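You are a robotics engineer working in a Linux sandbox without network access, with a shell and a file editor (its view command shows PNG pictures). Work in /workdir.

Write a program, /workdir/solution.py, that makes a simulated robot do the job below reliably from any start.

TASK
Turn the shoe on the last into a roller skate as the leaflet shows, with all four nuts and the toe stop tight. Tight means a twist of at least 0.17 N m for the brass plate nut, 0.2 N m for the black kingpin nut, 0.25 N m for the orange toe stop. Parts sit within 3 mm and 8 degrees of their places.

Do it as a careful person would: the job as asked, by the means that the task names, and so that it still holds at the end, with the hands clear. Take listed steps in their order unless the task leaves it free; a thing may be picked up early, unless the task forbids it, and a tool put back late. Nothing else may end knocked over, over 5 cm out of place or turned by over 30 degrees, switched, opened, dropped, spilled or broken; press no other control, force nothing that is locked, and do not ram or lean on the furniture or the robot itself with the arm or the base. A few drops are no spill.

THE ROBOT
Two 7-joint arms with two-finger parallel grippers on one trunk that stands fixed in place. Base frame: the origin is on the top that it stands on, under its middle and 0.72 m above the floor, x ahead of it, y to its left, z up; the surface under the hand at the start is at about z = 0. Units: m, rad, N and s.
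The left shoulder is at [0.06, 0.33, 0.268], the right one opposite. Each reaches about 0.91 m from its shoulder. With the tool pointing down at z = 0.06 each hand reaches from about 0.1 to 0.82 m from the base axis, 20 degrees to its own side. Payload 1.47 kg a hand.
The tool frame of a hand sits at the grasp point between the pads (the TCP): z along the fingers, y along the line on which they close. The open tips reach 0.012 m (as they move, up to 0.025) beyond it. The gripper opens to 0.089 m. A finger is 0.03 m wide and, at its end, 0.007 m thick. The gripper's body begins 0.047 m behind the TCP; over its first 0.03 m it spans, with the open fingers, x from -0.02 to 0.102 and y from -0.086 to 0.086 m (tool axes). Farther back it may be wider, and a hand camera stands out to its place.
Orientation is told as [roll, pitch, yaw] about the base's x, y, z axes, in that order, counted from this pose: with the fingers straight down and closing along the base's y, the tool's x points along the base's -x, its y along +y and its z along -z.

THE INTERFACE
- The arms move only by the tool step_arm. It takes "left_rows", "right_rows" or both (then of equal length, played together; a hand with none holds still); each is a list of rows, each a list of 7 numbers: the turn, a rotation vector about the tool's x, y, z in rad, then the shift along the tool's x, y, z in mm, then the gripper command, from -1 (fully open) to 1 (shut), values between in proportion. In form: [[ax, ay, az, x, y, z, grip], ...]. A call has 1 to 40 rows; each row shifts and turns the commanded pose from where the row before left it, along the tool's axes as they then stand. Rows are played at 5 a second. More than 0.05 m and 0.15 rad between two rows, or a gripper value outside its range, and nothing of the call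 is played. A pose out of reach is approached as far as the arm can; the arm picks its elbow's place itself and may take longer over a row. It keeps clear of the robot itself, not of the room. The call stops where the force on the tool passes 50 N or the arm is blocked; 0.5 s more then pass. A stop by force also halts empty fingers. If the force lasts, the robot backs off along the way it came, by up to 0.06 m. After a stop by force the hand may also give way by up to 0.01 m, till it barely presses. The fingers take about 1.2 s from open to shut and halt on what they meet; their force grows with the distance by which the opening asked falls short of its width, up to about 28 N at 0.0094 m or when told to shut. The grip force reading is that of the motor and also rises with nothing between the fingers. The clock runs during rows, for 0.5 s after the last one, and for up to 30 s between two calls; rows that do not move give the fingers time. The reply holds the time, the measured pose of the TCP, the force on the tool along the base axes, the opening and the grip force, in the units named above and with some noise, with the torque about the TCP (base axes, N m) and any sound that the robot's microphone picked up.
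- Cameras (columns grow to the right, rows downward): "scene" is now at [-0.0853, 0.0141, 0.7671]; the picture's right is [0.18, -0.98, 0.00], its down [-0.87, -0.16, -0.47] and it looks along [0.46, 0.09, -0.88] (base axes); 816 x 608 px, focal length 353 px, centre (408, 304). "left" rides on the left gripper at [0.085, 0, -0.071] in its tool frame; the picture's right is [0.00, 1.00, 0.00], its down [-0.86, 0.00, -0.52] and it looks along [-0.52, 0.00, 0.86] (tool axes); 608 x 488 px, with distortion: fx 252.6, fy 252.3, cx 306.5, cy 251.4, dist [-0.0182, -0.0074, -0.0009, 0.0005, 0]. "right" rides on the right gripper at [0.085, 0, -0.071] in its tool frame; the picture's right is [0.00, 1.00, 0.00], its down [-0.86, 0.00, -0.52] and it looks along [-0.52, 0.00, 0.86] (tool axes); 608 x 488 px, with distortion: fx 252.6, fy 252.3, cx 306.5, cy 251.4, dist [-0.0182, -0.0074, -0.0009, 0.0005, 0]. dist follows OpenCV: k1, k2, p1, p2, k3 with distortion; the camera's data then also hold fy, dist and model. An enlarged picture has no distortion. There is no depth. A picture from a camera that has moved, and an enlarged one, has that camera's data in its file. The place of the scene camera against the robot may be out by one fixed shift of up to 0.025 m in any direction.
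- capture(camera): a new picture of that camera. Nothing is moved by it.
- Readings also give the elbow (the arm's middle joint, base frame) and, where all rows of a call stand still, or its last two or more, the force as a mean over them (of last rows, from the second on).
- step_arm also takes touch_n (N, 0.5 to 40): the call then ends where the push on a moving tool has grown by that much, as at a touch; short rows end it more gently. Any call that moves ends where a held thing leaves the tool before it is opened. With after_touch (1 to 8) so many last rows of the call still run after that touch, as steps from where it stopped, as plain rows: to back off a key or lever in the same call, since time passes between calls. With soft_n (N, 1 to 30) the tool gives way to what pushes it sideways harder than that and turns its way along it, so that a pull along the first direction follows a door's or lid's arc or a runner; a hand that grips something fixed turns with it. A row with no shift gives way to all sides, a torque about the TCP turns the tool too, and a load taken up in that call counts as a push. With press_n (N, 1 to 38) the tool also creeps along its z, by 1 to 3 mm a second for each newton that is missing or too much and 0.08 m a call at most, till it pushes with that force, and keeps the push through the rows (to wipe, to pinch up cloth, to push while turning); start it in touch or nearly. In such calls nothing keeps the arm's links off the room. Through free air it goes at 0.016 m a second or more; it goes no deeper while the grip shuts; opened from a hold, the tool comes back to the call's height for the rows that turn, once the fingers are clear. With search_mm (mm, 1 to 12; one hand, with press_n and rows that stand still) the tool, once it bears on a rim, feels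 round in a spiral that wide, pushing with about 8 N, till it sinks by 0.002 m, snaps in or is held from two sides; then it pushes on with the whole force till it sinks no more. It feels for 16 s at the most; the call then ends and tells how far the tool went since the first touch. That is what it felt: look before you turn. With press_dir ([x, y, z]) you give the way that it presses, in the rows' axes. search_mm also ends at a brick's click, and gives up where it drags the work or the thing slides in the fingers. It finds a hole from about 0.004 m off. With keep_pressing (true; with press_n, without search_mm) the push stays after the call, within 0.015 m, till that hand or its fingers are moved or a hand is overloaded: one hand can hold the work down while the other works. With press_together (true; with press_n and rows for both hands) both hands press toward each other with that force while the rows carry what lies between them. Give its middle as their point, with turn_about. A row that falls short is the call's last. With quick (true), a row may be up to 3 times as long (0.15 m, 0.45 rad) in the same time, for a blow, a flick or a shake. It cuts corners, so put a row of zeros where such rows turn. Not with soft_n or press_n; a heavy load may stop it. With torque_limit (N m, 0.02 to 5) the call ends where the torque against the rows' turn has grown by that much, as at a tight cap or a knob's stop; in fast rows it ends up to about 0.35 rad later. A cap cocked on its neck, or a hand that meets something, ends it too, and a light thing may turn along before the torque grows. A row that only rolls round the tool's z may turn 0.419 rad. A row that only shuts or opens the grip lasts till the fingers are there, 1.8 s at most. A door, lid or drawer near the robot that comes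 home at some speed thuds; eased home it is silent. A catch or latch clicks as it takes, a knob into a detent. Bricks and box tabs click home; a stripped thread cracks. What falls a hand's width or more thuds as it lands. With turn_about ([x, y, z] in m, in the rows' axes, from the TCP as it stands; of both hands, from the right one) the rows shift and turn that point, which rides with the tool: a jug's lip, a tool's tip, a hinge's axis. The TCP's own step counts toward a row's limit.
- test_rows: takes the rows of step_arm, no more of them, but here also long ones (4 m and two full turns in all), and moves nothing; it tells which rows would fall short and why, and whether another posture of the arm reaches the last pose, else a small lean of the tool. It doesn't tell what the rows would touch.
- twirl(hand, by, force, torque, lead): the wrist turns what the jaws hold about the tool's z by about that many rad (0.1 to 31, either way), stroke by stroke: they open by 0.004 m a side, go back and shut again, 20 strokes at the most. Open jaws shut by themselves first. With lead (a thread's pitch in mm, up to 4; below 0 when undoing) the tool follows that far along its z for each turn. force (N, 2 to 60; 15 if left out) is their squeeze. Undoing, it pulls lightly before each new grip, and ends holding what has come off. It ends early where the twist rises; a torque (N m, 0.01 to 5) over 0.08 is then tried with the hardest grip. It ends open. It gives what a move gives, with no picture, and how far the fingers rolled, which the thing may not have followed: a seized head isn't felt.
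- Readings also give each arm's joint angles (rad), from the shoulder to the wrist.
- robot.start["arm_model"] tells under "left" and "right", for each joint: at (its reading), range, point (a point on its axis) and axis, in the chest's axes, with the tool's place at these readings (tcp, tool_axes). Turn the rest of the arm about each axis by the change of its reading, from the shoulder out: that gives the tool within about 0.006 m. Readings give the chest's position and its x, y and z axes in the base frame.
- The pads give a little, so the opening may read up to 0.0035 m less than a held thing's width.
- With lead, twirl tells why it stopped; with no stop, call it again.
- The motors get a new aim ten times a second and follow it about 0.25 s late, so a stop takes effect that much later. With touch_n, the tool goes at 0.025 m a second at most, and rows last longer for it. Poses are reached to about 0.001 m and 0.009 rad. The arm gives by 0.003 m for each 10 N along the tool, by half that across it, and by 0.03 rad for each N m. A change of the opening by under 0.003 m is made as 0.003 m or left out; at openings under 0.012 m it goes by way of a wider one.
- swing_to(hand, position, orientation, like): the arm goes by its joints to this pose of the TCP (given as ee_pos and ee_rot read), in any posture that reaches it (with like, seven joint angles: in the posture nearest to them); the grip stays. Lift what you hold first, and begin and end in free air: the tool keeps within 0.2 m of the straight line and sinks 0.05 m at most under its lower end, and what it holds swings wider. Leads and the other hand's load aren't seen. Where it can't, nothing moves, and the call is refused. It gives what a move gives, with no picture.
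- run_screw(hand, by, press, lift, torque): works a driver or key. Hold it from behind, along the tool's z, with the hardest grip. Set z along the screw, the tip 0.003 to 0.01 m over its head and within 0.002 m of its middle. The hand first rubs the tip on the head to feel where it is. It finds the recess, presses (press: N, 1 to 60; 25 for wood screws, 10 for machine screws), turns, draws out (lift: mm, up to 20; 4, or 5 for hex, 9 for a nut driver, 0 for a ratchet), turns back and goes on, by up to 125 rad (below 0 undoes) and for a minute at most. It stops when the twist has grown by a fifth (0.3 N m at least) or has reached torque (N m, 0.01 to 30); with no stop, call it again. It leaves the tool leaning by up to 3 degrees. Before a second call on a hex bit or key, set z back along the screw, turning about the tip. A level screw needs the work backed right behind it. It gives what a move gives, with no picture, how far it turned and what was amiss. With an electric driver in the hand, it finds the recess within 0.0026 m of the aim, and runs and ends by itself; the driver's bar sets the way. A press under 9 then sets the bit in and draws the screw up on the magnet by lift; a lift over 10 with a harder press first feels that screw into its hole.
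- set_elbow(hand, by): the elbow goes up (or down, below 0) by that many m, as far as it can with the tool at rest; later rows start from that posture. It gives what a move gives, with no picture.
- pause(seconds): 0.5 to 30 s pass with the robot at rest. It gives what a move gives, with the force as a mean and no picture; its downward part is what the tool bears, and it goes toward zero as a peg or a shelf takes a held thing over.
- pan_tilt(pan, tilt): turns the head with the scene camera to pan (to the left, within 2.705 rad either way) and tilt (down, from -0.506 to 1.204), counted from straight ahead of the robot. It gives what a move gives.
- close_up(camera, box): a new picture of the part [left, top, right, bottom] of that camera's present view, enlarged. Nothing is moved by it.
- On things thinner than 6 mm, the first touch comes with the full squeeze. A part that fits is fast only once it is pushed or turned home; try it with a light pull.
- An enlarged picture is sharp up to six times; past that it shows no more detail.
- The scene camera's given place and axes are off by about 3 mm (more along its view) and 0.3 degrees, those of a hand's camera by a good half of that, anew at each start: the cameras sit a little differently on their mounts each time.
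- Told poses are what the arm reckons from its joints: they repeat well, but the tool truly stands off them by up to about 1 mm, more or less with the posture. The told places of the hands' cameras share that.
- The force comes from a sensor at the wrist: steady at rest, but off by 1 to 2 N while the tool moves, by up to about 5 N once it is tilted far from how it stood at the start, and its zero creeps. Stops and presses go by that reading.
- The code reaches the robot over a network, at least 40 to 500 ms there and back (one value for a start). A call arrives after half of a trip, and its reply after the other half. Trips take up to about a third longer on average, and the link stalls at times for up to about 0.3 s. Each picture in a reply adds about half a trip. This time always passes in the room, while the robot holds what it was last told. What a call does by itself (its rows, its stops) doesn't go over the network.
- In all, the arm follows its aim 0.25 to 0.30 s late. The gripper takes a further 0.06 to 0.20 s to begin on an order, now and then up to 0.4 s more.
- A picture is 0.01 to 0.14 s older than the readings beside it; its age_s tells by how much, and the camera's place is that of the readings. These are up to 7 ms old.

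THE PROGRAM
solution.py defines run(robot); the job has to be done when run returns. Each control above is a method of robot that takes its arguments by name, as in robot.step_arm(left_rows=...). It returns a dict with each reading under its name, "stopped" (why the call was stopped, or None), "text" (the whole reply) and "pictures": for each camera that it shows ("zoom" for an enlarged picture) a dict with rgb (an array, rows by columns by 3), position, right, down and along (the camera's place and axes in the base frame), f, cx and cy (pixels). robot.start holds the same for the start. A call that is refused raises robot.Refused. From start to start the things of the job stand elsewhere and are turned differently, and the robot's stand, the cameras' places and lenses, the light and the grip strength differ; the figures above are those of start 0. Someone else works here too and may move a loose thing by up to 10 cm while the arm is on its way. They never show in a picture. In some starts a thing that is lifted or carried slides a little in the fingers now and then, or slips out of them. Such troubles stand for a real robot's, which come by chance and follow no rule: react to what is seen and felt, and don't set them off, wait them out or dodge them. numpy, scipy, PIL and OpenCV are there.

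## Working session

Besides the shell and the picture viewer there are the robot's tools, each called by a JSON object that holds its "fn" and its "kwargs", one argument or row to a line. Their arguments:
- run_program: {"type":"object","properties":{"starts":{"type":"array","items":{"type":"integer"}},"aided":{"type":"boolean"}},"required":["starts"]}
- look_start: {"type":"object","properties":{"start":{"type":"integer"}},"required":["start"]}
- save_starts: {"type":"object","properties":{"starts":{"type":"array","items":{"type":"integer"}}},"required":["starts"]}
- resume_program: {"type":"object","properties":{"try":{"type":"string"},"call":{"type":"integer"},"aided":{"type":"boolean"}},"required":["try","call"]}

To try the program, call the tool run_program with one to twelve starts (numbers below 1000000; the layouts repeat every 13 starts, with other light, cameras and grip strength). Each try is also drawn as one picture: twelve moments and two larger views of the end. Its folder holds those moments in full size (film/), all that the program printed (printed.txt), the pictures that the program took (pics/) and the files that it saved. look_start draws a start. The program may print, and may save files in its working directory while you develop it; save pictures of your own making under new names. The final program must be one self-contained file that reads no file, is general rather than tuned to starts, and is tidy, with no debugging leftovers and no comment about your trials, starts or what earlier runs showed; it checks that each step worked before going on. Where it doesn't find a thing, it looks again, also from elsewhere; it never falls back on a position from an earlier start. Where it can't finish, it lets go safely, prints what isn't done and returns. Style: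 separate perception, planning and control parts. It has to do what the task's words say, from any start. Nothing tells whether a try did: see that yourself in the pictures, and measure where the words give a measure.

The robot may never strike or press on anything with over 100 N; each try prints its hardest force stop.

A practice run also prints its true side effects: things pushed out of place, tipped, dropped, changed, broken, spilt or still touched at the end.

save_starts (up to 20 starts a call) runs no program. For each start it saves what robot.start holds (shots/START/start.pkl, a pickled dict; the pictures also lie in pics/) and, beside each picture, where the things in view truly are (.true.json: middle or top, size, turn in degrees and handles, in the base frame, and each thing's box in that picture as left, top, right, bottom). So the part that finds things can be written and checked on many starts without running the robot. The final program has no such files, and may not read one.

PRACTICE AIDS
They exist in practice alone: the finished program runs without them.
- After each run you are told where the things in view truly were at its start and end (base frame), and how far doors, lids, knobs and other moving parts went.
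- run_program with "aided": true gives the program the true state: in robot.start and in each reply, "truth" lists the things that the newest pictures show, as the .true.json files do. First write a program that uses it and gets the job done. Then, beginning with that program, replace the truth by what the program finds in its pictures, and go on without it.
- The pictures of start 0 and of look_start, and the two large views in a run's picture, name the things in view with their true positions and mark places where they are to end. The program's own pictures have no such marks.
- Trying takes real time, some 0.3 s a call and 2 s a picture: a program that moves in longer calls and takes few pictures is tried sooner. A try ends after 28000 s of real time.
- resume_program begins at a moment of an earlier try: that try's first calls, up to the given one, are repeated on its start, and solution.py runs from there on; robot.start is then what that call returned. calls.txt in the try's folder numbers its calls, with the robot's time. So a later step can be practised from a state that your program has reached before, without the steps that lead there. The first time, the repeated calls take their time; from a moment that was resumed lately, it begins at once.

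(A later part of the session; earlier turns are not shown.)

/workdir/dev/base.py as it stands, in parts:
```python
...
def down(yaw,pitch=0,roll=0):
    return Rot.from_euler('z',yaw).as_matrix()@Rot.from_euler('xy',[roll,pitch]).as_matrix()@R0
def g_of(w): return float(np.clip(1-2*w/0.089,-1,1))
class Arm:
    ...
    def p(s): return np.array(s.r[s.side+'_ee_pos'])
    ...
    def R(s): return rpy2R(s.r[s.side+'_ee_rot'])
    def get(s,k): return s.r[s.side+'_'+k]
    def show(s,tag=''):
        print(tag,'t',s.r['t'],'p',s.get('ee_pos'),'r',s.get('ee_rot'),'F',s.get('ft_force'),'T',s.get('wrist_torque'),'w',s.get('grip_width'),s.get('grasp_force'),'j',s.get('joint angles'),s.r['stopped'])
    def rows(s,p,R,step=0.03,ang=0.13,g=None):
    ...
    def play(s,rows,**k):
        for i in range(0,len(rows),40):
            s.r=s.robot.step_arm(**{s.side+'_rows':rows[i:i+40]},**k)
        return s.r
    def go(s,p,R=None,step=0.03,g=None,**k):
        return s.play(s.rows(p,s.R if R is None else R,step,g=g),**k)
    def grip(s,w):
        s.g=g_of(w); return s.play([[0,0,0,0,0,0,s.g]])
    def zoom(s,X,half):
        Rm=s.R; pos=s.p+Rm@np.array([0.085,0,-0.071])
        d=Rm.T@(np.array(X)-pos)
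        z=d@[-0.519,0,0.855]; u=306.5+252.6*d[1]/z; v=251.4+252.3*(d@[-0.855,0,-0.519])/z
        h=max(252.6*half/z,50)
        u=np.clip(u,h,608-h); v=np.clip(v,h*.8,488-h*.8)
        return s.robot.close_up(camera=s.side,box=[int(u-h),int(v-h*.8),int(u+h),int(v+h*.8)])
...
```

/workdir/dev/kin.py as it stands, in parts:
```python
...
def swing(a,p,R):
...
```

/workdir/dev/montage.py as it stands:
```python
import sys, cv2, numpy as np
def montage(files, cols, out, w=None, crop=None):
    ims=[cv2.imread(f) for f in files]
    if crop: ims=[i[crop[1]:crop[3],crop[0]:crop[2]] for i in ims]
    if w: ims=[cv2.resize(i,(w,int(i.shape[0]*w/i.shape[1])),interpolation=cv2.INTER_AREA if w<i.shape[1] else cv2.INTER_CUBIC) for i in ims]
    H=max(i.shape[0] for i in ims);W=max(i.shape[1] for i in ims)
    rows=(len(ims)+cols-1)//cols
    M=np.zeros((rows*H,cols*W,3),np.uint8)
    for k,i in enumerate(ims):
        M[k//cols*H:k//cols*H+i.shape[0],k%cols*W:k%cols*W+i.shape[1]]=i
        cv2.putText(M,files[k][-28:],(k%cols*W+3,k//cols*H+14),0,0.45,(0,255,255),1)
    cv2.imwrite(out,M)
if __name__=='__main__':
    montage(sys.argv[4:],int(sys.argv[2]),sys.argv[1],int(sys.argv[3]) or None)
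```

View /workdir/dev/m1.png

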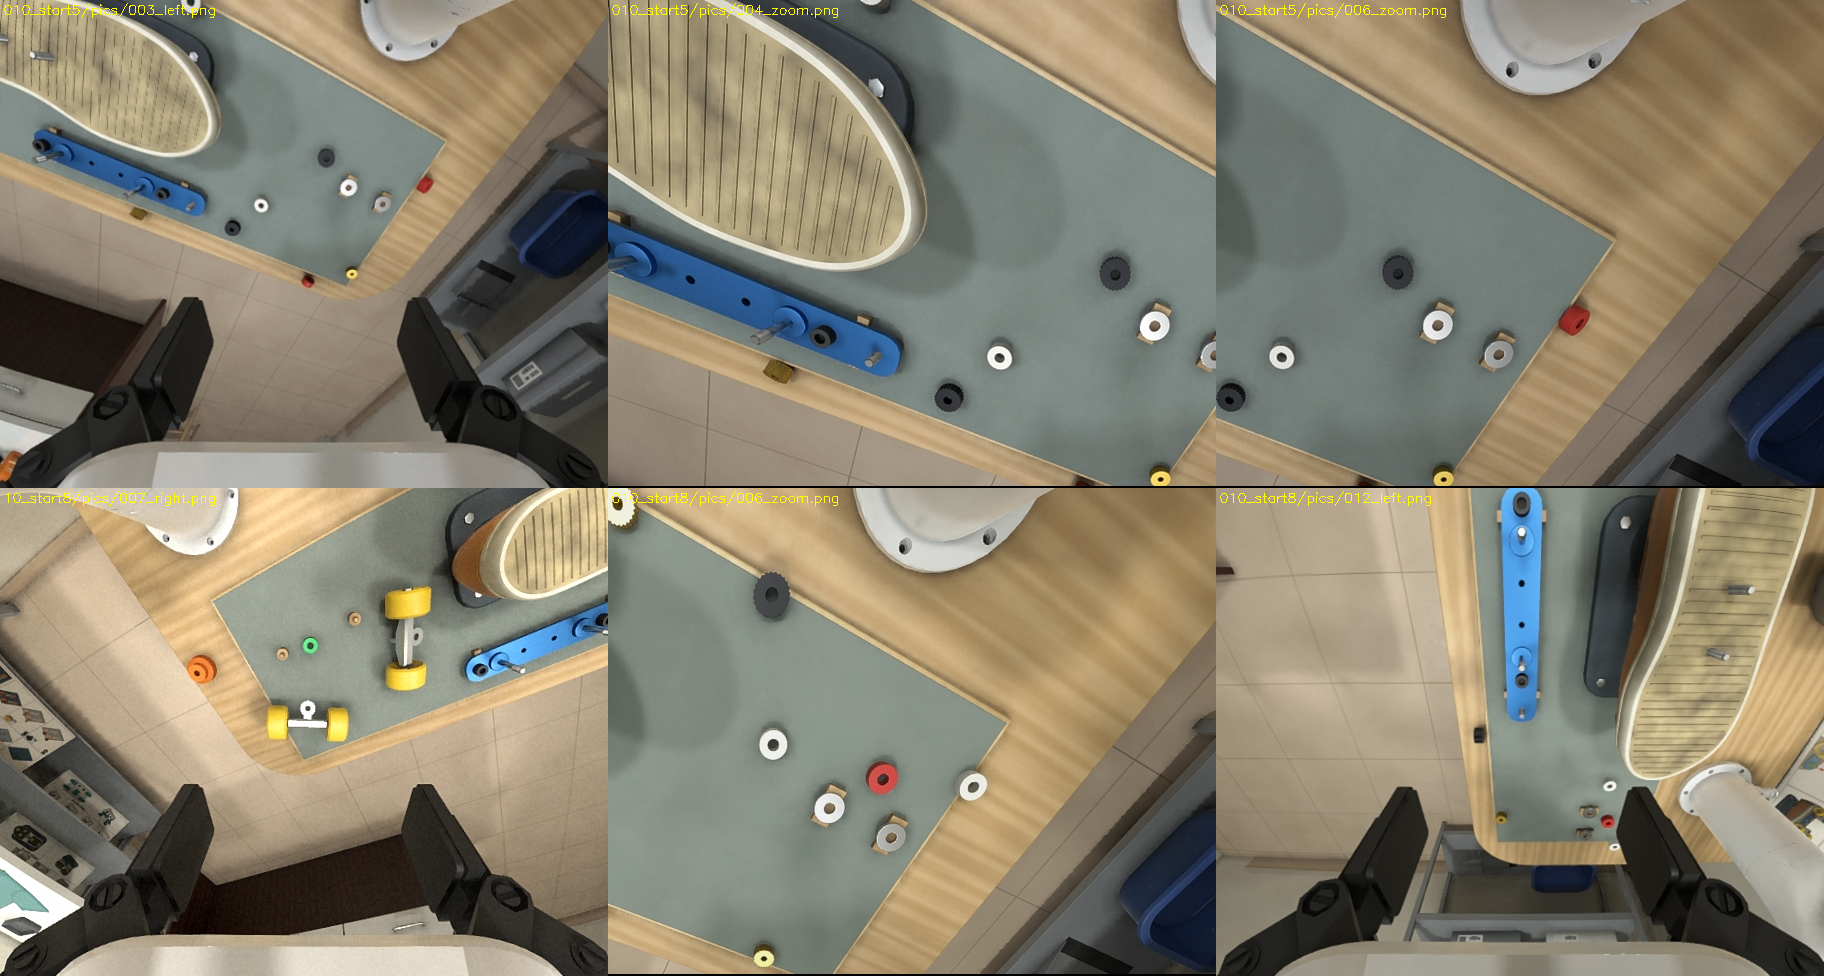

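```bash
cd /workdir; cat > dev/e7.py <<'E'
rad=np.radians
LOG=open('log.txt','w')
import builtins
def print(*a,**k): builtins.print(*a,file=LOG,flush=True)
def reach(w): return 0.0247-0.055+np.sqrt(0.055**2-(w/2-0.009)**2)
def extra(a): print('   >>',time.strftime('%X'),[l[:150] for l in a.r['text'].split('\n') if not l.startswith(('left_','right_','t:','chest','head','left joints','right joints'))])
def settle(a,p,R):
    for i in range(3):
        a.go(p,R,step=0.01)
        if np.linalg.norm(a.p[:2]-p[:2])<0.0004: break
def pick(a,xy,tipz,w,R,op=0.014,up=0.27):
    a.grip(w+op); swing(a,[*xy,0.25],R); z=tipz+reach(w)
    a.go([*xy,z+0.03],R); a.zoom([*xy,0.02],0.04); settle(a,np.array([*xy,z]),R); a.grip(0); a.show('held'); a.go([*xy,up],R); a.show('up')
def put(a,xy,ztip,zseat,R,f=4,up=0.27,zoom=0.03):
    swing(a,[*xy,up],R); a.go([*xy,ztip+0.012],R); settle(a,np.array([*xy,ztip+0.005]),R)
    a.zoom(a.p+[0,0,-0.03],zoom)
    a.go([*xy,zseat-0.004],R,step=0.003,touch_n=f); a.show('down'); print('   want tip',ztip,'seat',zseat); extra(a)
    if a.p[2]>ztip-0.003:
        a.play([[0,0,0,0,0,0,1]]*5,press_n=6,search_mm=4); a.show('search'); extra(a)
        a.go([*a.p[:2],zseat-0.004],R,step=0.003,touch_n=f); a.show('down2')
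    a.zoom(a.p+[0,0,-0.03],zoom)
def screw(a,w,tight):
    sg=1 if a.side=='right' else -1
    xy=a.p[:2]
    def j7(): return a.get('joint angles')[6]*sg
    def turn(by,g,lead,n=None,**k):
        n=n or int(np.ceil(abs(by)/0.41))
        return [[0,0,by/n,0,0,lead*by/n/6.283,g]]*n
    for s in range(16):
        a.play(turn(2.6-j7(),1,1.0),torque_limit=0.1); a.show('fwd'); extra(a)
        if a.r['stopped']: break
        g=g_of(w+0.005)
        a.play([[0,0,0,0,0,0,g]]+turn(-2.6-j7(),g,0)); a.show('back')
        d=a.R.T@np.r_[xy-a.p[:2],0]*1000
        a.play([[0,0,0,*d,g],[0,0,0,0,0,0,1]]); a.show('shut')
        if s%3==1: a.zoom(a.p+[0,0,-0.03],0.03)
    a.zoom(a.p+[0,0,-0.03],0.03)
    if j7()>1:
        g=g_of(w+0.005); a.play([[0,0,0,0,0,0,g]]+turn(-2,g,0)+[[0,0,0,0,0,0,1]]); a.show('regrip')
    for i in range(14):
        a.play([[0,0,0.03 if i<8 else 0.1,0,0,0,1]]+[[0,0,0,0,0,0,1]]*2); a.show('more'); extra(a)
    a.grip(w+0.005); a.show('open'); a.go(a.p+[0,0,0.07]); a.zoom([*xy,0.18],0.05)
def run(robot):
    L=Arm(robot,'left'); Rr=Arm(robot,'right')
    lay={0.332:10,0.3658:3,0.3987:4}[robot.start['left_ee_pos'][0]]
    swing(Rr,[0.35,-0.3,0.3],down(rad(-180)))
    D=down(rad(90))
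    pick(L,[0.412,0.045],0.0218,0.04,D)
    put(L,[0.267,0.048],0.1935,0.1754,D,f=6,zoom=0.06)
    L.grip(0.054); L.go([0.267,0.045,0.3],D)
    P=np.array([0.267,0.034]); u=np.array([0,1.])
    for yaw in (90,180,270):
        swing(L,[0.267,0.05,0.27],down(rad(yaw))); robot.capture(camera='left'); L.zoom([0.267,0.055,0.17],0.07)
    if lay==10:
        pick(L,[0.463,0.238],0.0175,0.021,D)
        put(L,P+0.021*u,0.169+0.0065+0.0247,0.185,D)
        screw(L,0.021,0.17)
    if lay==3:
        K=P-0.058*u
        pick(L,[0.464,0.175],0.016,0.024,D)
        put(L,K,0.208+0.005+0.0247,0.161+0.005+0.0247,D); L.grip(0.03); L.go([*K,0.28],D); L.zoom([*K,0.18],0.05)
        swing(L,[0.35,0.35,0.3],down(rad(180)))
        ax=np.array([np.cos(rad(101)),np.sin(rad(101))])
        G=down(rad(101-360))
        pick(Rr,np.array([0.3185,-0.263])-0.014*ax,0.036,0.014,G,op=0.02,up=0.1)
        robot.capture(camera='right'); Rr.zoom(Rr.p+[0,0,-0.03],0.06)
        Rr.go(Rr.p+[0,0,0.2])
        # ring lies at 191 deg while tool yaw is 101: turn so that ring lies at +90 -> tool yaw 0-360
        G=down(rad(0))
        A=K-0.0245*u
        put(Rr,A-[0.014,0],0.208+0.010+0.0247,0.173+0.010+0.0247,G,f=5,up=0.3,zoom=0.06)
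        Rr.grip(0.022); Rr.go(Rr.p+[0,0,0.08]); Rr.zoom([*K,0.18],0.07)
        swing(Rr,[0.35,-0.3,0.3],down(rad(-180)))
        E=down(rad(270))
        pick(L,[0.434,0.226],0.016,0.022,E)
        put(L,K,0.208+0.005+0.0247,0.178+0.005+0.0247,E); L.grip(0.028); L.go([*K,0.28],E); L.zoom([*K,0.19],0.05)
        pick(L,[0.287,0.369],0.0195,0.026,down(rad(180)))
        put(L,K,0.208+0.0005+0.0247,0.190+0.0005+0.0247,E); L.grip(0.032); L.go([*K,0.28],E); L.zoom([*K,0.19],0.05)
        pick(L,[0.402,0.372],0.017,0.025,E)
        put(L,K,0.208+0.006+0.0247,0.195+0.006+0.0247,E)
        screw(L,0.025,0.2)
    if lay==4:
        swing(L,[0.35,0.4,0.3],down(rad(180)))
        K=P+0.129*u; E=down(rad(-90))
        pick(Rr,[0.303,-0.241],0.015,0.022,E)
        put(Rr,K,0.178+0.004+0.0247,0.157+0.004+0.0247,E); Rr.grip(0.03); Rr.go([*K,0.28],E); Rr.zoom([*K,0.17],0.05)
        pick(Rr,[0.442,-0.287],0.030,0.042,E,up=0.3)
        put(Rr,K,0.178+0.019+0.0235,0.167+0.019+0.0235,E,up=0.3,zoom=0.04)
        screw(Rr,0.042,0.25)
E
cat dev/base.py dev/kin.py dev/e7.py > solution.py
```

```text
(no output)
```

{"fn": "run_program", "kwargs": {
  "starts": [10,3,4]
}}

```text
start 10: the program ran to its end; ended at 142 s after 92 calls; force stops 0; side effects: none; picture: runs/011_start10/film.png
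truly, at the start (base frame, m): blue skate plate middle [0.412, 0.053, 0.049], turned 90.0 degrees; red truck cushion middle [0.44, 0.305, 0.017], turned 88.0 degrees; skate truck middle [0.193, -0.179, 0.035], turned -9.0 degrees; white truck cushion middle [0.221, 0.358, 0.017], turned 144.0 degrees; cushion retainer middle [0.287, 0.369, 0.021], turned 90.0 degrees; red truck cushion middle [0.39, 0.398, 0.017], turned -78.0 degrees; skate truck middle [0.389, -0.288, 0.035], turned -93.0 degrees; white truck cushion middle [0.201, 0.432, 0.017], turned -60.0 degrees; cushion retainer middle [0.287, 0.431, 0.021], turned 90.0 degrees; green toe spacer middle [0.305, -0.179, 0.016], turned 141.0 degrees; brass plate nut middle [0.463, 0.238, 0.017], turned 2.0 degrees; black kingpin nut middle [0.404, 0.463, 0.017], turned -151.0 degrees; brass plate nut middle [0.462, 0.369, 0.017], turned 178.0 degrees; black kingpin nut middle [0.387, 0.283, 0.017], turned -166.0 degrees; orange toe stop middle [0.372, -0.122, 0.027], turned -170.0 degrees; skate shoe middle [0.267, 0.05, 0.09], turned 90.0 degrees
truly, at the end (base frame, m): blue skate plate middle [0.266, 0.057, 0.179], turned 92.0 degrees; red truck cushion middle [0.44, 0.305, 0.017], turned 88.0 degrees; skate truck middle [0.193, -0.179, 0.035], turned -9.0 degrees; white truck cushion middle [0.221, 0.358, 0.017], turned 144.0 degrees; cushion retainer middle [0.287, 0.369, 0.021], turned 90.0 degrees; red truck cushion middle [0.39, 0.398, 0.017], turned -78.0 degrees; skate truck middle [0.389, -0.288, 0.035], turned -93.0 degrees; white truck cushion middle [0.201, 0.432, 0.017], turned -60.0 degrees; cushion retainer middle [0.287, 0.431, 0.021], turned 90.0 degrees; green toe spacer middle [0.305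, -0.179, 0.016], turned 141.0 degrees; brass plate nut middle [0.267, 0.055, 0.162], turned -5.0 degrees; black kingpin nut middle [0.404, 0.463, 0.017], turned -151.0 degrees; brass plate nut middle [0.462, 0.369, 0.017], turned 178.0 degrees; black kingpin nut middle [0.387, 0.283, 0.017], turned -166.0 degrees; orange toe stop middle [0.372, -0.122, 0.027], turned -170.0 degrees; skate shoe middle [0.267, 0.05, 0.09], turned 90.0 degrees

start 3: the program ran to its end; ended at 317 s after 165 calls; force stops 0; side effects: none; picture: runs/011_start3/film.png
truly, at the start (base frame, m): blue skate plate middle [0.412, 0.053, 0.049], turned 90.0 degrees; red truck cushion middle [0.231, 0.384, 0.017], turned 168.0 degrees; skate truck middle [0.314, -0.264, 0.035], turned 11.0 degrees; white truck cushion middle [0.415, 0.449, 0.017], turned -154.0 degrees; cushion retainer middle [0.287, 0.369, 0.021], turned 90.0 degrees; red truck cushion middle [0.464, 0.175, 0.017], turned -41.0 degrees; skate truck middle [0.222, -0.313, 0.035], turned 174.0 degrees; white truck cushion middle [0.434, 0.226, 0.017], turned -105.0 degrees; cushion retainer middle [0.287, 0.431, 0.021], turned 90.0 degrees; green toe spacer middle [0.211, -0.216, 0.016], turned -35.0 degrees; brass plate nut middle [0.36, 0.347, 0.017], turned 76.0 degrees; black kingpin nut middle [0.176, 0.311, 0.017], turned -5.0 degrees; brass plate nut middle [0.463, -0.033, 0.017], turned -171.0 degrees; black kingpin nut middle [0.402, 0.372, 0.017], turned -161.0 degrees; orange toe stop middle [0.296, -0.156, 0.027], turned 86.0 degrees; skate shoe middle [0.267, 0.05, 0.09], turned 90.0 degrees
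truly, at the end (base frame, m): blue skate plate middle [0.268, 0.058, 0.179], turned 89.0 degrees; red truck cushion middle [0.231, 0.384, 0.017], turned 168.0 degrees; skate truck middle [0.266, -0.042, 0.186], turned -92.0 degrees; white truck cushion middle [0.415, 0.449, 0.017], turned -153.0 degrees; cushion retainer middle [0.267, -0.023, 0.194], turned 175.0 degrees; red truck cushion middle [0.267, -0.023, 0.168], turned -43.0 degrees; skate truck middle [0.222, -0.313, 0.035], turned 174.0 degrees; white truck cushion middle [0.266, -0.023, 0.185], turned -107.0 degrees; cushion retainer middle [0.287, 0.431, 0.021], turned 90.0 degrees; green toe spacer middle [0.211, -0.216, 0.016], turned -35.0 degrees; brass plate nut middle [0.36, 0.347, 0.017], turned 76.0 degrees; black kingpin nut middle [0.176, 0.311, 0.017], turned -5.0 degrees; brass plate nut middle [0.463, -0.033, 0.017], turned -171.0 degrees; black kingpin nut middle [0.266, -0.023, 0.203], turned -177.0 degrees; orange toe stop middle [0.296, -0.156, 0.027], turned 86.0 degrees; skate shoe middle [0.267, 0.051, 0.09], turned 90.0 degrees

start 4: the program ran to its end; ended at 170 s after 95 calls; force stops 0; side effects: none; picture: runs/011_start4/film.png
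truly, at the start (base frame, m): blue skate plate middle [0.412, 0.053, 0.049], turned 90.0 degrees; red truck cushion middle [0.364, 0.195, 0.017], turned -160.0 degrees; skate truck middle [0.205, -0.18, 0.035], turned 139.0 degrees; white truck cushion middle [0.331, 0.3, 0.017], turned -46.0 degrees; cushion retainer middle [0.287, 0.369, 0.021], turned 90.0 degrees; red truck cushion middle [0.463, 0.16, 0.017], turned -174.0 degrees; skate truck middle [0.335, -0.381, 0.031], turned 117.0 degrees; white truck cushion middle [0.213, 0.251, 0.017], turned 51.0 degrees; cushion retainer middle [0.287, 0.431, 0.021], turned 90.0 degrees; green toe spacer middle [0.303, -0.241, 0.016], turned 133.0 degrees; brass plate nut middle [0.183, 0.322, 0.017], turned 24.0 degrees; black kingpin nut middle [0.373, 0.401, 0.017], turned 7.0 degrees; brass plate nut middle [0.228, 0.307, 0.017], turned 118.0 degrees; black kingpin nut middle [0.396, 0.468, 0.017], turned -110.0 degrees; orange toe stop middle [0.442, -0.287, 0.027], turned 62.0 degrees; skate shoe middle [0.267, 0.05, 0.09], turned 90.0 degrees
truly, at the end (base frame, m): blue skate plate middle [0.267, 0.056, 0.179], turned 89.0 degrees; red truck cushion middle [0.364, 0.195, 0.017], turned -160.0 degrees; skate truck middle [0.205, -0.18, 0.035], turned 139.0 degrees; white truck cushion middle [0.331, 0.3, 0.017], turned -46.0 degrees; cushion retainer middle [0.287, 0.369, 0.021], turned 90.0 degrees; red truck cushion middle [0.463, 0.16, 0.017], turned -174.0 degrees; skate truck middle [0.335, -0.381, 0.031], turned 117.0 degrees; white truck cushion middle [0.213, 0.251, 0.017], turned 51.0 degrees; cushion retainer middle [0.287, 0.431, 0.021], turned 90.0 degrees; green toe spacer middle [0.269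, 0.164, 0.161], turned 128.0 degrees; brass plate nut middle [0.183, 0.322, 0.017], turned 24.0 degrees; black kingpin nut middle [0.373, 0.401, 0.017], turned 7.0 degrees; brass plate nut middle [0.228, 0.307, 0.017], turned 118.0 degrees; black kingpin nut middle [0.396, 0.468, 0.017], turned -110.0 degrees; orange toe stop middle [0.269, 0.163, 0.182], turned 30.0 degrees; skate shoe middle [0.267, 0.05, 0.09], turned 90.0 degrees
```

```bash
cd /workdir; f(){ grep -vE '^(swing| t |   want)' $1 | sed -E 's/ j \[.*, ([-0-9.]+)\] / j7 \1 /; s/ r \[[^]]*\]//; s/; the commanded.*//; s/, /,/g' | grep -vE '^(back|shut|up)' | sed -E 's/   >> ([0-9:]+) \[\]/>\1/' | grep -v '^>' | cut -c1-190; }; f runs/011_start10/log.txt; echo; f runs/011_start4/log.txt | tail -36
```

```text
held t 13.9 p [0.4112,0.045,0.0451] F [-0.2,0.0,0.0] T [-0.2,0.03,-0.04] w 0.04 22.5 j7 -0.88 None
down t 22.6 p [0.2668,0.0477,0.1931] F [-0.1,-0.2,-2.2] T [0.02,-0.02,0.01] w 0.04 23.0 j7 -0.63 stopped in row 5 (left hand): the force on the tool changed by as much as was asked
   >> 08:09:25 ["stopped in row 5 (left hand): the force on the tool changed by as much as was asked
search t 25.9 p [0.2668,0.0488,0.1754] F [0.1,0.3,-1.8] T [-0.08,0.0,0.01] w 0.04 23.4 j7 -0.641 stopped in row 5 (left hand): it sank and bears again,or is held from two sides
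   >> 08:09:40 ['the left tool went since the first touch: [-0.0004,0.0008,-0.0176]','stopped in row 5 (left hand): it sank and bears again,or is held from two sides
down2 t 27.1 p [0.267,0.0486,0.1754] F [-0.1,-0.1,-2.1] T [0.0,-0.01,0.0] w 0.04 23.3 j7 -0.641 stopped in row 2 (left hand): the force on the tool changed by as much as was asked
held t 47.6 p [0.4636,0.2383,0.0423] F [-0.3,0.3,0.3] T [-0.03,-0.02,0.0] w 0.0207 23.0 j7 -1.354 None
down t 56.6 p [0.2676,0.0554,0.1944] F [0.4,0.0,0.1] T [0.02,0.06,0.02] w 0.0207 23.6 j7 -0.653 stopped in row 5 (left hand): the force on the tool changed by as much as was asked
   >> 08:10:43 ["stopped in row 5 (left hand): the force on the tool changed by as much as was asked
fwd t 58.4 p [0.2676,0.0553,0.1941] F [3.0,0.6,-0.1] T [-0.05,-0.05,0.02] w 0.0207 22.9 j7 -2.501 None
fwd t 66.7 p [0.2671,0.0553,0.1935] F [-3.6,0.5,3.8] T [0.07,0.05,0.02] w 0.0207 23.5 j7 -2.306 None
fwd t 75.6 p [0.2682,0.0553,0.1923] F [0.1,-2.3,2.0] T [-0.03,0.0,0.01] w 0.02 23.2 j7 -2.295 None
fwd t 83.4 p [0.2677,0.0552,0.1911] F [-0.9,-0.1,3.1] T [0.01,0.03,0.03] w 0.0205 22.5 j7 -2.304 None
fwd t 91.1 p [0.2674,0.0551,0.1894] F [-0.1,0.1,0.2] T [0.0,-0.02,0.0] w 0.0207 23.1 j7 -2.293 None
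fwd t 99.4 p [0.2677,0.0552,0.1885] F [-0.3,-0.4,-0.2] T [0.04,-0.02,-0.02] w 0.0207 22.7 j7 -2.299 None
fwd t 107.6 p [0.2672,0.0551,0.1873] F [-0.1,-0.4,0.1] T [-0.03,-0.02,0.0] w 0.0207 22.8 j7 -2.295 None
fwd t 115.7 p [0.2677,0.0554,0.1857] F [-0.3,-0.2,0.1] T [0.02,-0.03,-0.02] w 0.02 22.3 j7 -2.302 None
fwd t 122.3 p [0.2681,0.0552,0.1853] F [-0.4,-0.2,0.0] T [-0.02,-0.05,0.02] w 0.0205 23.1 j7 0.667 stopped in row 6 (left hand): the torque grew by the amount asked
   >> 08:14:51 ['stopped in row 6 (left hand): the torque grew by the amount asked
more t 123.6 p [0.2682,0.0552,0.1853] F [0.3,-0.1,-0.3] T [-0.02,-0.03,0.13] w 0.0207 22.6 j7 0.634 None
more t 124.8 p [0.2682,0.0552,0.1853] F [0.2,-0.6,-0.3] T [0.02,0.02,0.16] w 0.0207 22.8 j7 0.607 None
more t 126.0 p [0.2681,0.0552,0.1853] F [0.3,0.4,0.0] T [0.05,-0.02,0.14] w 0.0207 22.4 j7 0.578 None
more t 127.2 p [0.2681,0.0552,0.1853] F [0.3,-1.0,-0.2] T [-0.02,0.07,0.14] w 0.0207 22.8 j7 0.552 None
more t 128.4 p [0.2681,0.0552,0.1853] F [-0.2,0.0,0.2] T [0.06,-0.05,0.09] w 0.0207 22.5 j7 0.52 None
more t 129.6 p [0.2682,0.0551,0.1853] F [0.2,-0.2,0.7] T [0.09,0.0,0.06] w 0.0207 23.2 j7 0.492 None
more t 130.8 p [0.2682,0.0551,0.1852] F [0.3,-0.5,0.1] T [-0.07,0.03,0.11] w 0.0207 23.3 j7 0.468 None
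more t 131.9 p [0.268,0.0551,0.1852] F [-1.0,1.0,0.4] T [-0.04,-0.05,0.13] w 0.0207 23.3 j7 0.44 None
more t 133.1 p [0.268,0.0551,0.1852] F [0.1,-0.3,-0.4] T [-0.02,0.01,0.08] w 0.0207 22.7 j7 0.34 None
more t 134.3 p [0.2682,0.0549,0.1852] F [0.3,-0.9,0.1] T [-0.02,0.0,0.01] w 0.0205 23.0 j7 0.246 None
more t 135.5 p [0.2681,0.0549,0.1852] F [-0.5,0.2,-0.1] T [0.07,-0.06,0.04] w 0.02 23.1 j7 0.15 None
more t 136.7 p [0.268,0.0544,0.1852] F [-0.3,-0.8,0.6] T [-0.02,0.04,0.25] w 0.0205 22.9 j7 0.066 None
more t 137.9 p [0.2676,0.0548,0.1852] F [-0.2,0.0,0.7] T [-0.01,0.0,0.17] w 0.0207 23.3 j7 -0.03 None
more t 139.1 p [0.2676,0.0548,0.1852] F [-0.8,-0.3,0.4] T [-0.04,-0.05,0.07] w 0.0207 22.7 j7 -0.129 None
open t 140.3 p [0.2676,0.0548,0.1852] F [-0.4,0.0,0.3] T [0.0,-0.05,0.0] w 0.026 0.0 j7 -0.129 None

held t 15.0 p [0.4122,0.0447,0.0462] F [-0.2,0.6,0.7] T [0.11,0.01,0.07] w 0.04 28.4 j7 -0.887 None
down t 24.4 p [0.2674,0.048,0.1767] F [-0.2,-0.3,-1.4] T [0.09,-0.01,0.02] w 0.04 28.2 j7 -0.639 stopped in row 9 (left hand): the force on the tool changed by as much as was asked
   >> 08:09:31 ["stopped in row 9 (left hand): the force on the tool changed by as much as was asked
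held t 52.1 p [0.3032,-0.2409,0.0401] F [-0.1,0.1,0.0] T [-0.02,-0.02,0.01] w 0.0218 28.2 j7 -1.208 None
down t 64.9 p [0.2671,0.1641,0.1847] F [0.3,0.4,3.7] T [-0.08,0.06,0.01] w 0.0211 27.8 j7 -0.384 None
held t 81.2 p [0.4421,-0.2867,0.0537] F [0.3,0.3,0.5] T [-0.05,0.05,0.01] w 0.0413 27.8 j7 -1.47 None
down t 91.3 p [0.2668,0.1634,0.2089] F [0.0,0.5,0.8] T [-0.08,-0.04,-0.01] w 0.0406 26.3 j7 -0.387 stopped in row 7 (right hand): the force on the tool changed by as much as was asked
   >> 08:11:34 ["stopped in row 7 (right hand): the force on the tool changed by as much as was asked
fwd t 95.3 p [0.2668,0.1629,0.2081] F [0.9,0.5,0.3] T [-0.07,0.06,0.03] w 0.0406 26.6 j7 2.557 None
fwd t 106.5 p [0.2668,0.1637,0.2067] F [0.5,0.7,0.4] T [-0.06,0.01,0.03] w 0.0413 27.2 j7 2.499 None
fwd t 117.3 p [0.2674,0.1635,0.2056] F [0.5,0.3,0.1] T [-0.07,0.04,0.02] w 0.0413 27.7 j7 2.505 None
fwd t 128.9 p [0.2666,0.163,0.2044] F [0.0,0.3,0.5] T [-0.06,0.01,0.01] w 0.0413 28.2 j7 2.512 None
fwd t 137.7 p [0.2675,0.1634,0.2034] F [0.3,0.5,3.1] T [-0.16,0.01,0.03] w 0.0413 27.6 j7 2.519 None
fwd t 146.3 p [0.2666,0.1642,0.2023] F [-0.6,1.0,0.0] T [-0.02,0.05,-0.11] w 0.0413 28.3 j7 -0.855 stopped in row 5 (right hand): the torque grew by the amount asked
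   >> 08:14:58 ['stopped in row 5 (right hand): the torque grew by the amount asked
more t 148.1 p [0.267,0.1641,0.2023] F [1.5,0.2,0.2] T [-0.08,0.04,0.11] w 0.0413 27.7 j7 -0.834 None
more t 149.6 p [0.267,0.1641,0.2023] F [0.8,0.1,0.3] T [-0.05,0.05,0.11] w 0.0413 27.6 j7 -0.806 None
more t 151.0 p [0.2671,0.1641,0.2023] F [0.9,0.4,0.5] T [-0.07,0.02,0.11] w 0.0413 27.9 j7 -0.773 None
more t 152.4 p [0.2675,0.164,0.2024] F [0.8,0.4,0.4] T [-0.08,0.04,0.13] w 0.0413 27.8 j7 -0.749 None
more t 153.8 p [0.2677,0.164,0.2024] F [1.1,0.4,0.2] T [-0.07,-0.01,0.15] w 0.0413 27.9 j7 -0.716 None
more t 155.2 p [0.2672,0.164,0.2024] F [1.4,0.0,0.3] T [-0.03,0.06,0.18] w 0.0413 27.8 j7 -0.688 None
more t 156.6 p [0.2677,0.164,0.2024] F [1.8,0.3,0.2] T [-0.06,0.0,0.19] w 0.0413 27.9 j7 -0.658 None
more t 158.0 p [0.2677,0.164,0.2024] F [1.7,0.5,0.3] T [-0.08,0.04,0.24] w 0.0413 28.4 j7 -0.63 None
more t 159.4 p [0.2679,0.164,0.2025] F [2.8,1.0,0.2] T [-0.07,-0.03,0.39] w 0.0413 27.8 j7 -0.534 None
more t 160.8 p [0.2687,0.1642,0.2026] F [3.8,1.8,0.4] T [-0.12,-0.13,0.53] w 0.0413 28.1 j7 -0.44 None
more t 162.3 p [0.2692,0.1643,0.2027] F [4.6,1.8,-0.2] T [-0.06,-0.15,0.64] w 0.0413 27.7 j7 -0.346 None
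more t 163.7 p [0.269,0.1646,0.2029] F [4.0,2.6,-0.1] T [0.02,-0.16,0.58] w 0.0413 27.5 j7 -0.25 None
more t 165.1 p [0.2696,0.164,0.2029] F [4.9,1.4,0.4] T [-0.06,-0.13,0.69] w 0.0406 27.8 j7 -0.147 None
more t 166.5 p [0.2695,0.1643,0.203] F [6.1,3.5,0.0] T [0.01,-0.2,0.87] w 0.0413 28.1 j7 -0.051 None
open t 168.1 p [0.2692,0.1643,0.2029] F [0.2,0.4,0.1] T [-0.07,0.02,0.0] w 0.0464 0.0 j7 -0.052 None
```

```bash
cd /workdir; f(){ grep -vE '^(swing| t )' $1 | sed -E 's/ j \[.*, ([-0-9.]+)\] / j7 \1 /; s/ r \[[^]]*\]//; s/; the commanded.*//; s/, /,/g; s/stopped in row.*hand\)://' | grep -vE '^(back|shut|up)' | sed -E 's/   >> ([0-9:]+) \[\]/>\1/' | grep -vE '^>|force on the tool changed by as much as was asked$' | cut -c1-150; }; f runs/011_start3/log.txt; grep -E '^down' runs/011_start3/log.txt | cut -c1-100;  tail -2 runs/011_start3/log.txt | cut -c1-40; grep -E '^(back|shut)' runs/011_start10/log.txt | cut -c1-135 | tail -6; ls runs/011_start10/pics/*.png | wc -l;  A=(runs/011_start10/pics/0*.png runs/011_start10/pics/1*.png); echo ${#A[@]}; python3 dev/montage.py dev/m1.png 4 480 ${A[@]:4:4} ${A[@]:9:2} ${A[@]:13:6}
```

```text
held t 15.8 p [0.412,0.0451,0.0448] F [0.4,-0.2,0.0] T [-0.07,0.03,0.01] w 0.04 28.2 j7 -0.885 None
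   want tip 0.1935 seat 0.1754
held t 58.5 p [0.4639,0.1754,0.041] F [0.1,-0.2,-0.4] T [0.02,0.02,-0.01] w 0.0241 27.7 j7 -1.218 None
   want tip 0.2377 seat 0.1907
held t 94.5 p [0.3221,-0.2772,0.0609] F [-0.6,0.1,1.2] T [-0.03,0.01,0.0] w 0.0157 27.9 j7 1.562 None
   want tip 0.2427 seat 0.2077
held t 132.9 p [0.4342,0.2256,0.0408] F [-0.4,-0.3,0.2] T [0.04,-0.06,0.0] w 0.0221 28.1 j7 1.829 None
   want tip 0.2377 seat 0.2077
held t 168.7 p [0.2877,0.3687,0.044] F [-0.4,-0.5,0.1] T [0.03,-0.06,0.0] w 0.026 28.0 j7 -0.164 None
   want tip 0.2332 seat 0.2152
held t 199.9 p [0.4018,0.3719,0.0416] F [0.0,0.0,0.1] T [-0.02,-0.01,0.0] w 0.0235 28.3 j7 1.447 None
   want tip 0.2387 seat 0.2257
fwd t 219.1 p [0.2672,-0.0236,0.2316] F [-0.1,-0.1,0.1] T [0.04,0.01,0.01] w 0.0235 27.8 j7 -2.513 None
fwd t 229.7 p [0.2672,-0.0244,0.2303] F [0.1,-0.9,0.0] T [0.06,-0.06,-0.01] w 0.0241 28.1 j7 -2.52 None
fwd t 241.0 p [0.2676,-0.0244,0.229] F [-0.2,-0.1,-0.1] T [0.01,0.01,-0.01] w 0.0241 27.8 j7 -2.522 None
fwd t 250.4 p [0.2672,-0.0236,0.2276] F [-0.2,1.3,0.4] T [0.05,0.0,-0.01] w 0.0244 27.7 j7 -2.52 None
fwd t 260.8 p [0.2673,-0.0245,0.2259] F [-0.1,-0.7,0.0] T [0.12,0.01,0.01] w 0.0249 28.0 j7 -2.519 None
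fwd t 271.3 p [0.2662,-0.025,0.225] F [-0.7,-1.0,0.1] T [0.06,-0.04,-0.02] w 0.0249 27.4 j7 -2.529 None
fwd t 281.4 p [0.2671,-0.024,0.2236] F [-0.1,-0.7,-0.6] T [0.15,0.03,0.01] w 0.0249 27.6 j7 -2.517 None
fwd t 289.8 p [0.2681,-0.0242,0.2227] F [1.9,0.1,0.0] T [0.04,-0.17,-0.12] w 0.0235 28.3 j7 0.712  the torque grew by the amount asked
   >> 08:22:27 [' the torque grew by the amount asked
more t 292.0 p [0.267,-0.0245,0.2229] F [-0.9,-0.9,0.7] T [0.06,0.02,0.07] w 0.0235 27.5 j7 0.691 None
more t 293.7 p [0.2668,-0.0243,0.2229] F [-1.7,-0.5,0.5] T [0.09,0.04,0.1] w 0.0235 27.9 j7 0.658 None
more t 295.3 p [0.2667,-0.0243,0.2229] F [-1.0,-0.5,-0.2] T [0.06,0.01,0.19] w 0.0241 27.9 j7 0.634 None
more t 296.8 p [0.2666,-0.0244,0.2229] F [-1.6,-0.4,-0.1] T [0.01,-0.04,0.15] w 0.0241 28.0 j7 0.597 None
more t 298.5 p [0.2668,-0.0244,0.2229] F [-2.7,-0.6,0.7] T [0.02,0.03,0.12] w 0.0241 28.3 j7 0.571 None
more t 300.1 p [0.2663,-0.0243,0.2228] F [-3.4,-0.7,0.4] T [0.05,0.0,0.17] w 0.0241 28.5 j7 0.538 None
more t 301.8 p [0.2663,-0.0243,0.2228] F [-2.6,-0.3,0.8] T [0.02,0.12,0.24] w 0.0241 27.5 j7 0.515 None
more t 303.5 p [0.2666,-0.0243,0.2229] F [-2.2,-0.7,0.0] T [-0.04,0.08,0.22] w 0.0241 28.5 j7 0.485 None
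more t 305.1 p [0.2667,-0.0246,0.2229] F [-2.9,-1.4,0.4] T [0.06,0.05,0.18] w 0.0244 28.2 j7 0.379 None
more t 306.7 p [0.2666,-0.0252,0.2231] F [-2.0,-2.9,0.0] T [-0.04,0.08,0.18] w 0.0249 28.2 j7 0.284 None
more t 308.3 p [0.2668,-0.0252,0.2231] F [-1.7,-2.8,-0.1] T [0.02,0.04,0.14] w 0.0249 28.0 j7 0.183 None
more t 309.9 p [0.2667,-0.0251,0.2231] F [-1.8,-3.3,0.2] T [0.0,0.06,0.11] w 0.0249 27.7 j7 0.082 None
more t 311.4 p [0.2673,-0.0246,0.2229] F [-0.3,-3.4,-0.2] T [0.05,0.04,0.0] w 0.0244 27.8 j7 -0.016 None
more t 313.1 p [0.2671,-0.0244,0.2229] F [-0.9,-0.6,0.1] T [0.05,0.0,0.08] w 0.0241 28.5 j7 -0.11 None
open t 315.0 p [0.2671,-0.0244,0.2228] F [-0.1,-1.0,-0.1] T [0.14,-0.01,-0.01] w 0.03 0.1 j7 -0.119 None
down t 29.2 p [0.267, 0.0482, 0.1751] r [-0.008, 0.007, 1.565] F [-0.3, -0.7, -2.2] T [0.09, -0.04, 
down t 73.7 p [0.267, -0.0239, 0.1927] r [-0.002, -0.009, 1.571] F [0.1, -0.5, 0.1] T [0.09, 0.01, -
down t 111.1 p [0.2524, -0.0486, 0.232] r [-0.002, 0.004, -0.007] F [-0.1, 1.1, -2.4] T [-0.02, 0.04
down t 148.5 p [0.267, -0.0252, 0.2097] r [-0.004, -0.002, -1.571] F [-0.4, -0.4, 0.2] T [0.07, -0.0
down t 182.0 p [0.2671, -0.0243, 0.2171] r [0.004, -0.003, -1.571] F [0.0, 0.2, 0.5] T [-0.02, -0.01
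down t 214.3 p [0.2669, -0.0241, 0.2327] r [0.0, 0.002, -1.572] F [-0.4, -0.4, 0.9] T [0.03, -0.05, 
   >> 08:24:23 []
open t 315.0 p [0.2671, -0.0244, 0.2228]
back t 102.8 p [0.2676, 0.0555, 0.1881] r [0.0, -0.002, -1.539] F [-0.1, -0.2, -0.1] T [0.02, -0.02, -0.01] w 0.026 0.0 j [0.346, -0.44
shut t 104.2 p [0.2675, 0.0556, 0.1879] r [-0.002, -0.002, -1.545] F [0.6, -0.4, 0.1] T [0.01, 0.04, 0.0] w 0.0207 23.0 j [0.347, -0.44
back t 111.2 p [0.2671, 0.0553, 0.1865] r [-0.002, 0.0, -1.541] F [0.0, 0.0, -0.1] T [0.0, 0.01, 0.0] w 0.026 0.0 j [0.354, -0.44, 0.53
shut t 112.8 p [0.2677, 0.0552, 0.1865] r [-0.004, 0.0, -1.546] F [-2.7, -0.4, 0.3] T [0.07, 0.04, -0.02] w 0.0205 22.8 j [0.353, -0.43
back t 119.1 p [0.2677, 0.0556, 0.1852] r [-0.004, 0.002, -1.539] F [0.1, -0.1, 0.0] T [0.01, 0.02, 0.0] w 0.0265 0.0 j [0.328, -0.442,
shut t 120.5 p [0.2676, 0.0555, 0.1855] r [-0.003, 0.0, -1.543] F [-1.6, 0.3, 0.8] T [-0.02, -0.01, 0.0] w 0.0205 23.2 j [0.33, -0.442,
20
20
```

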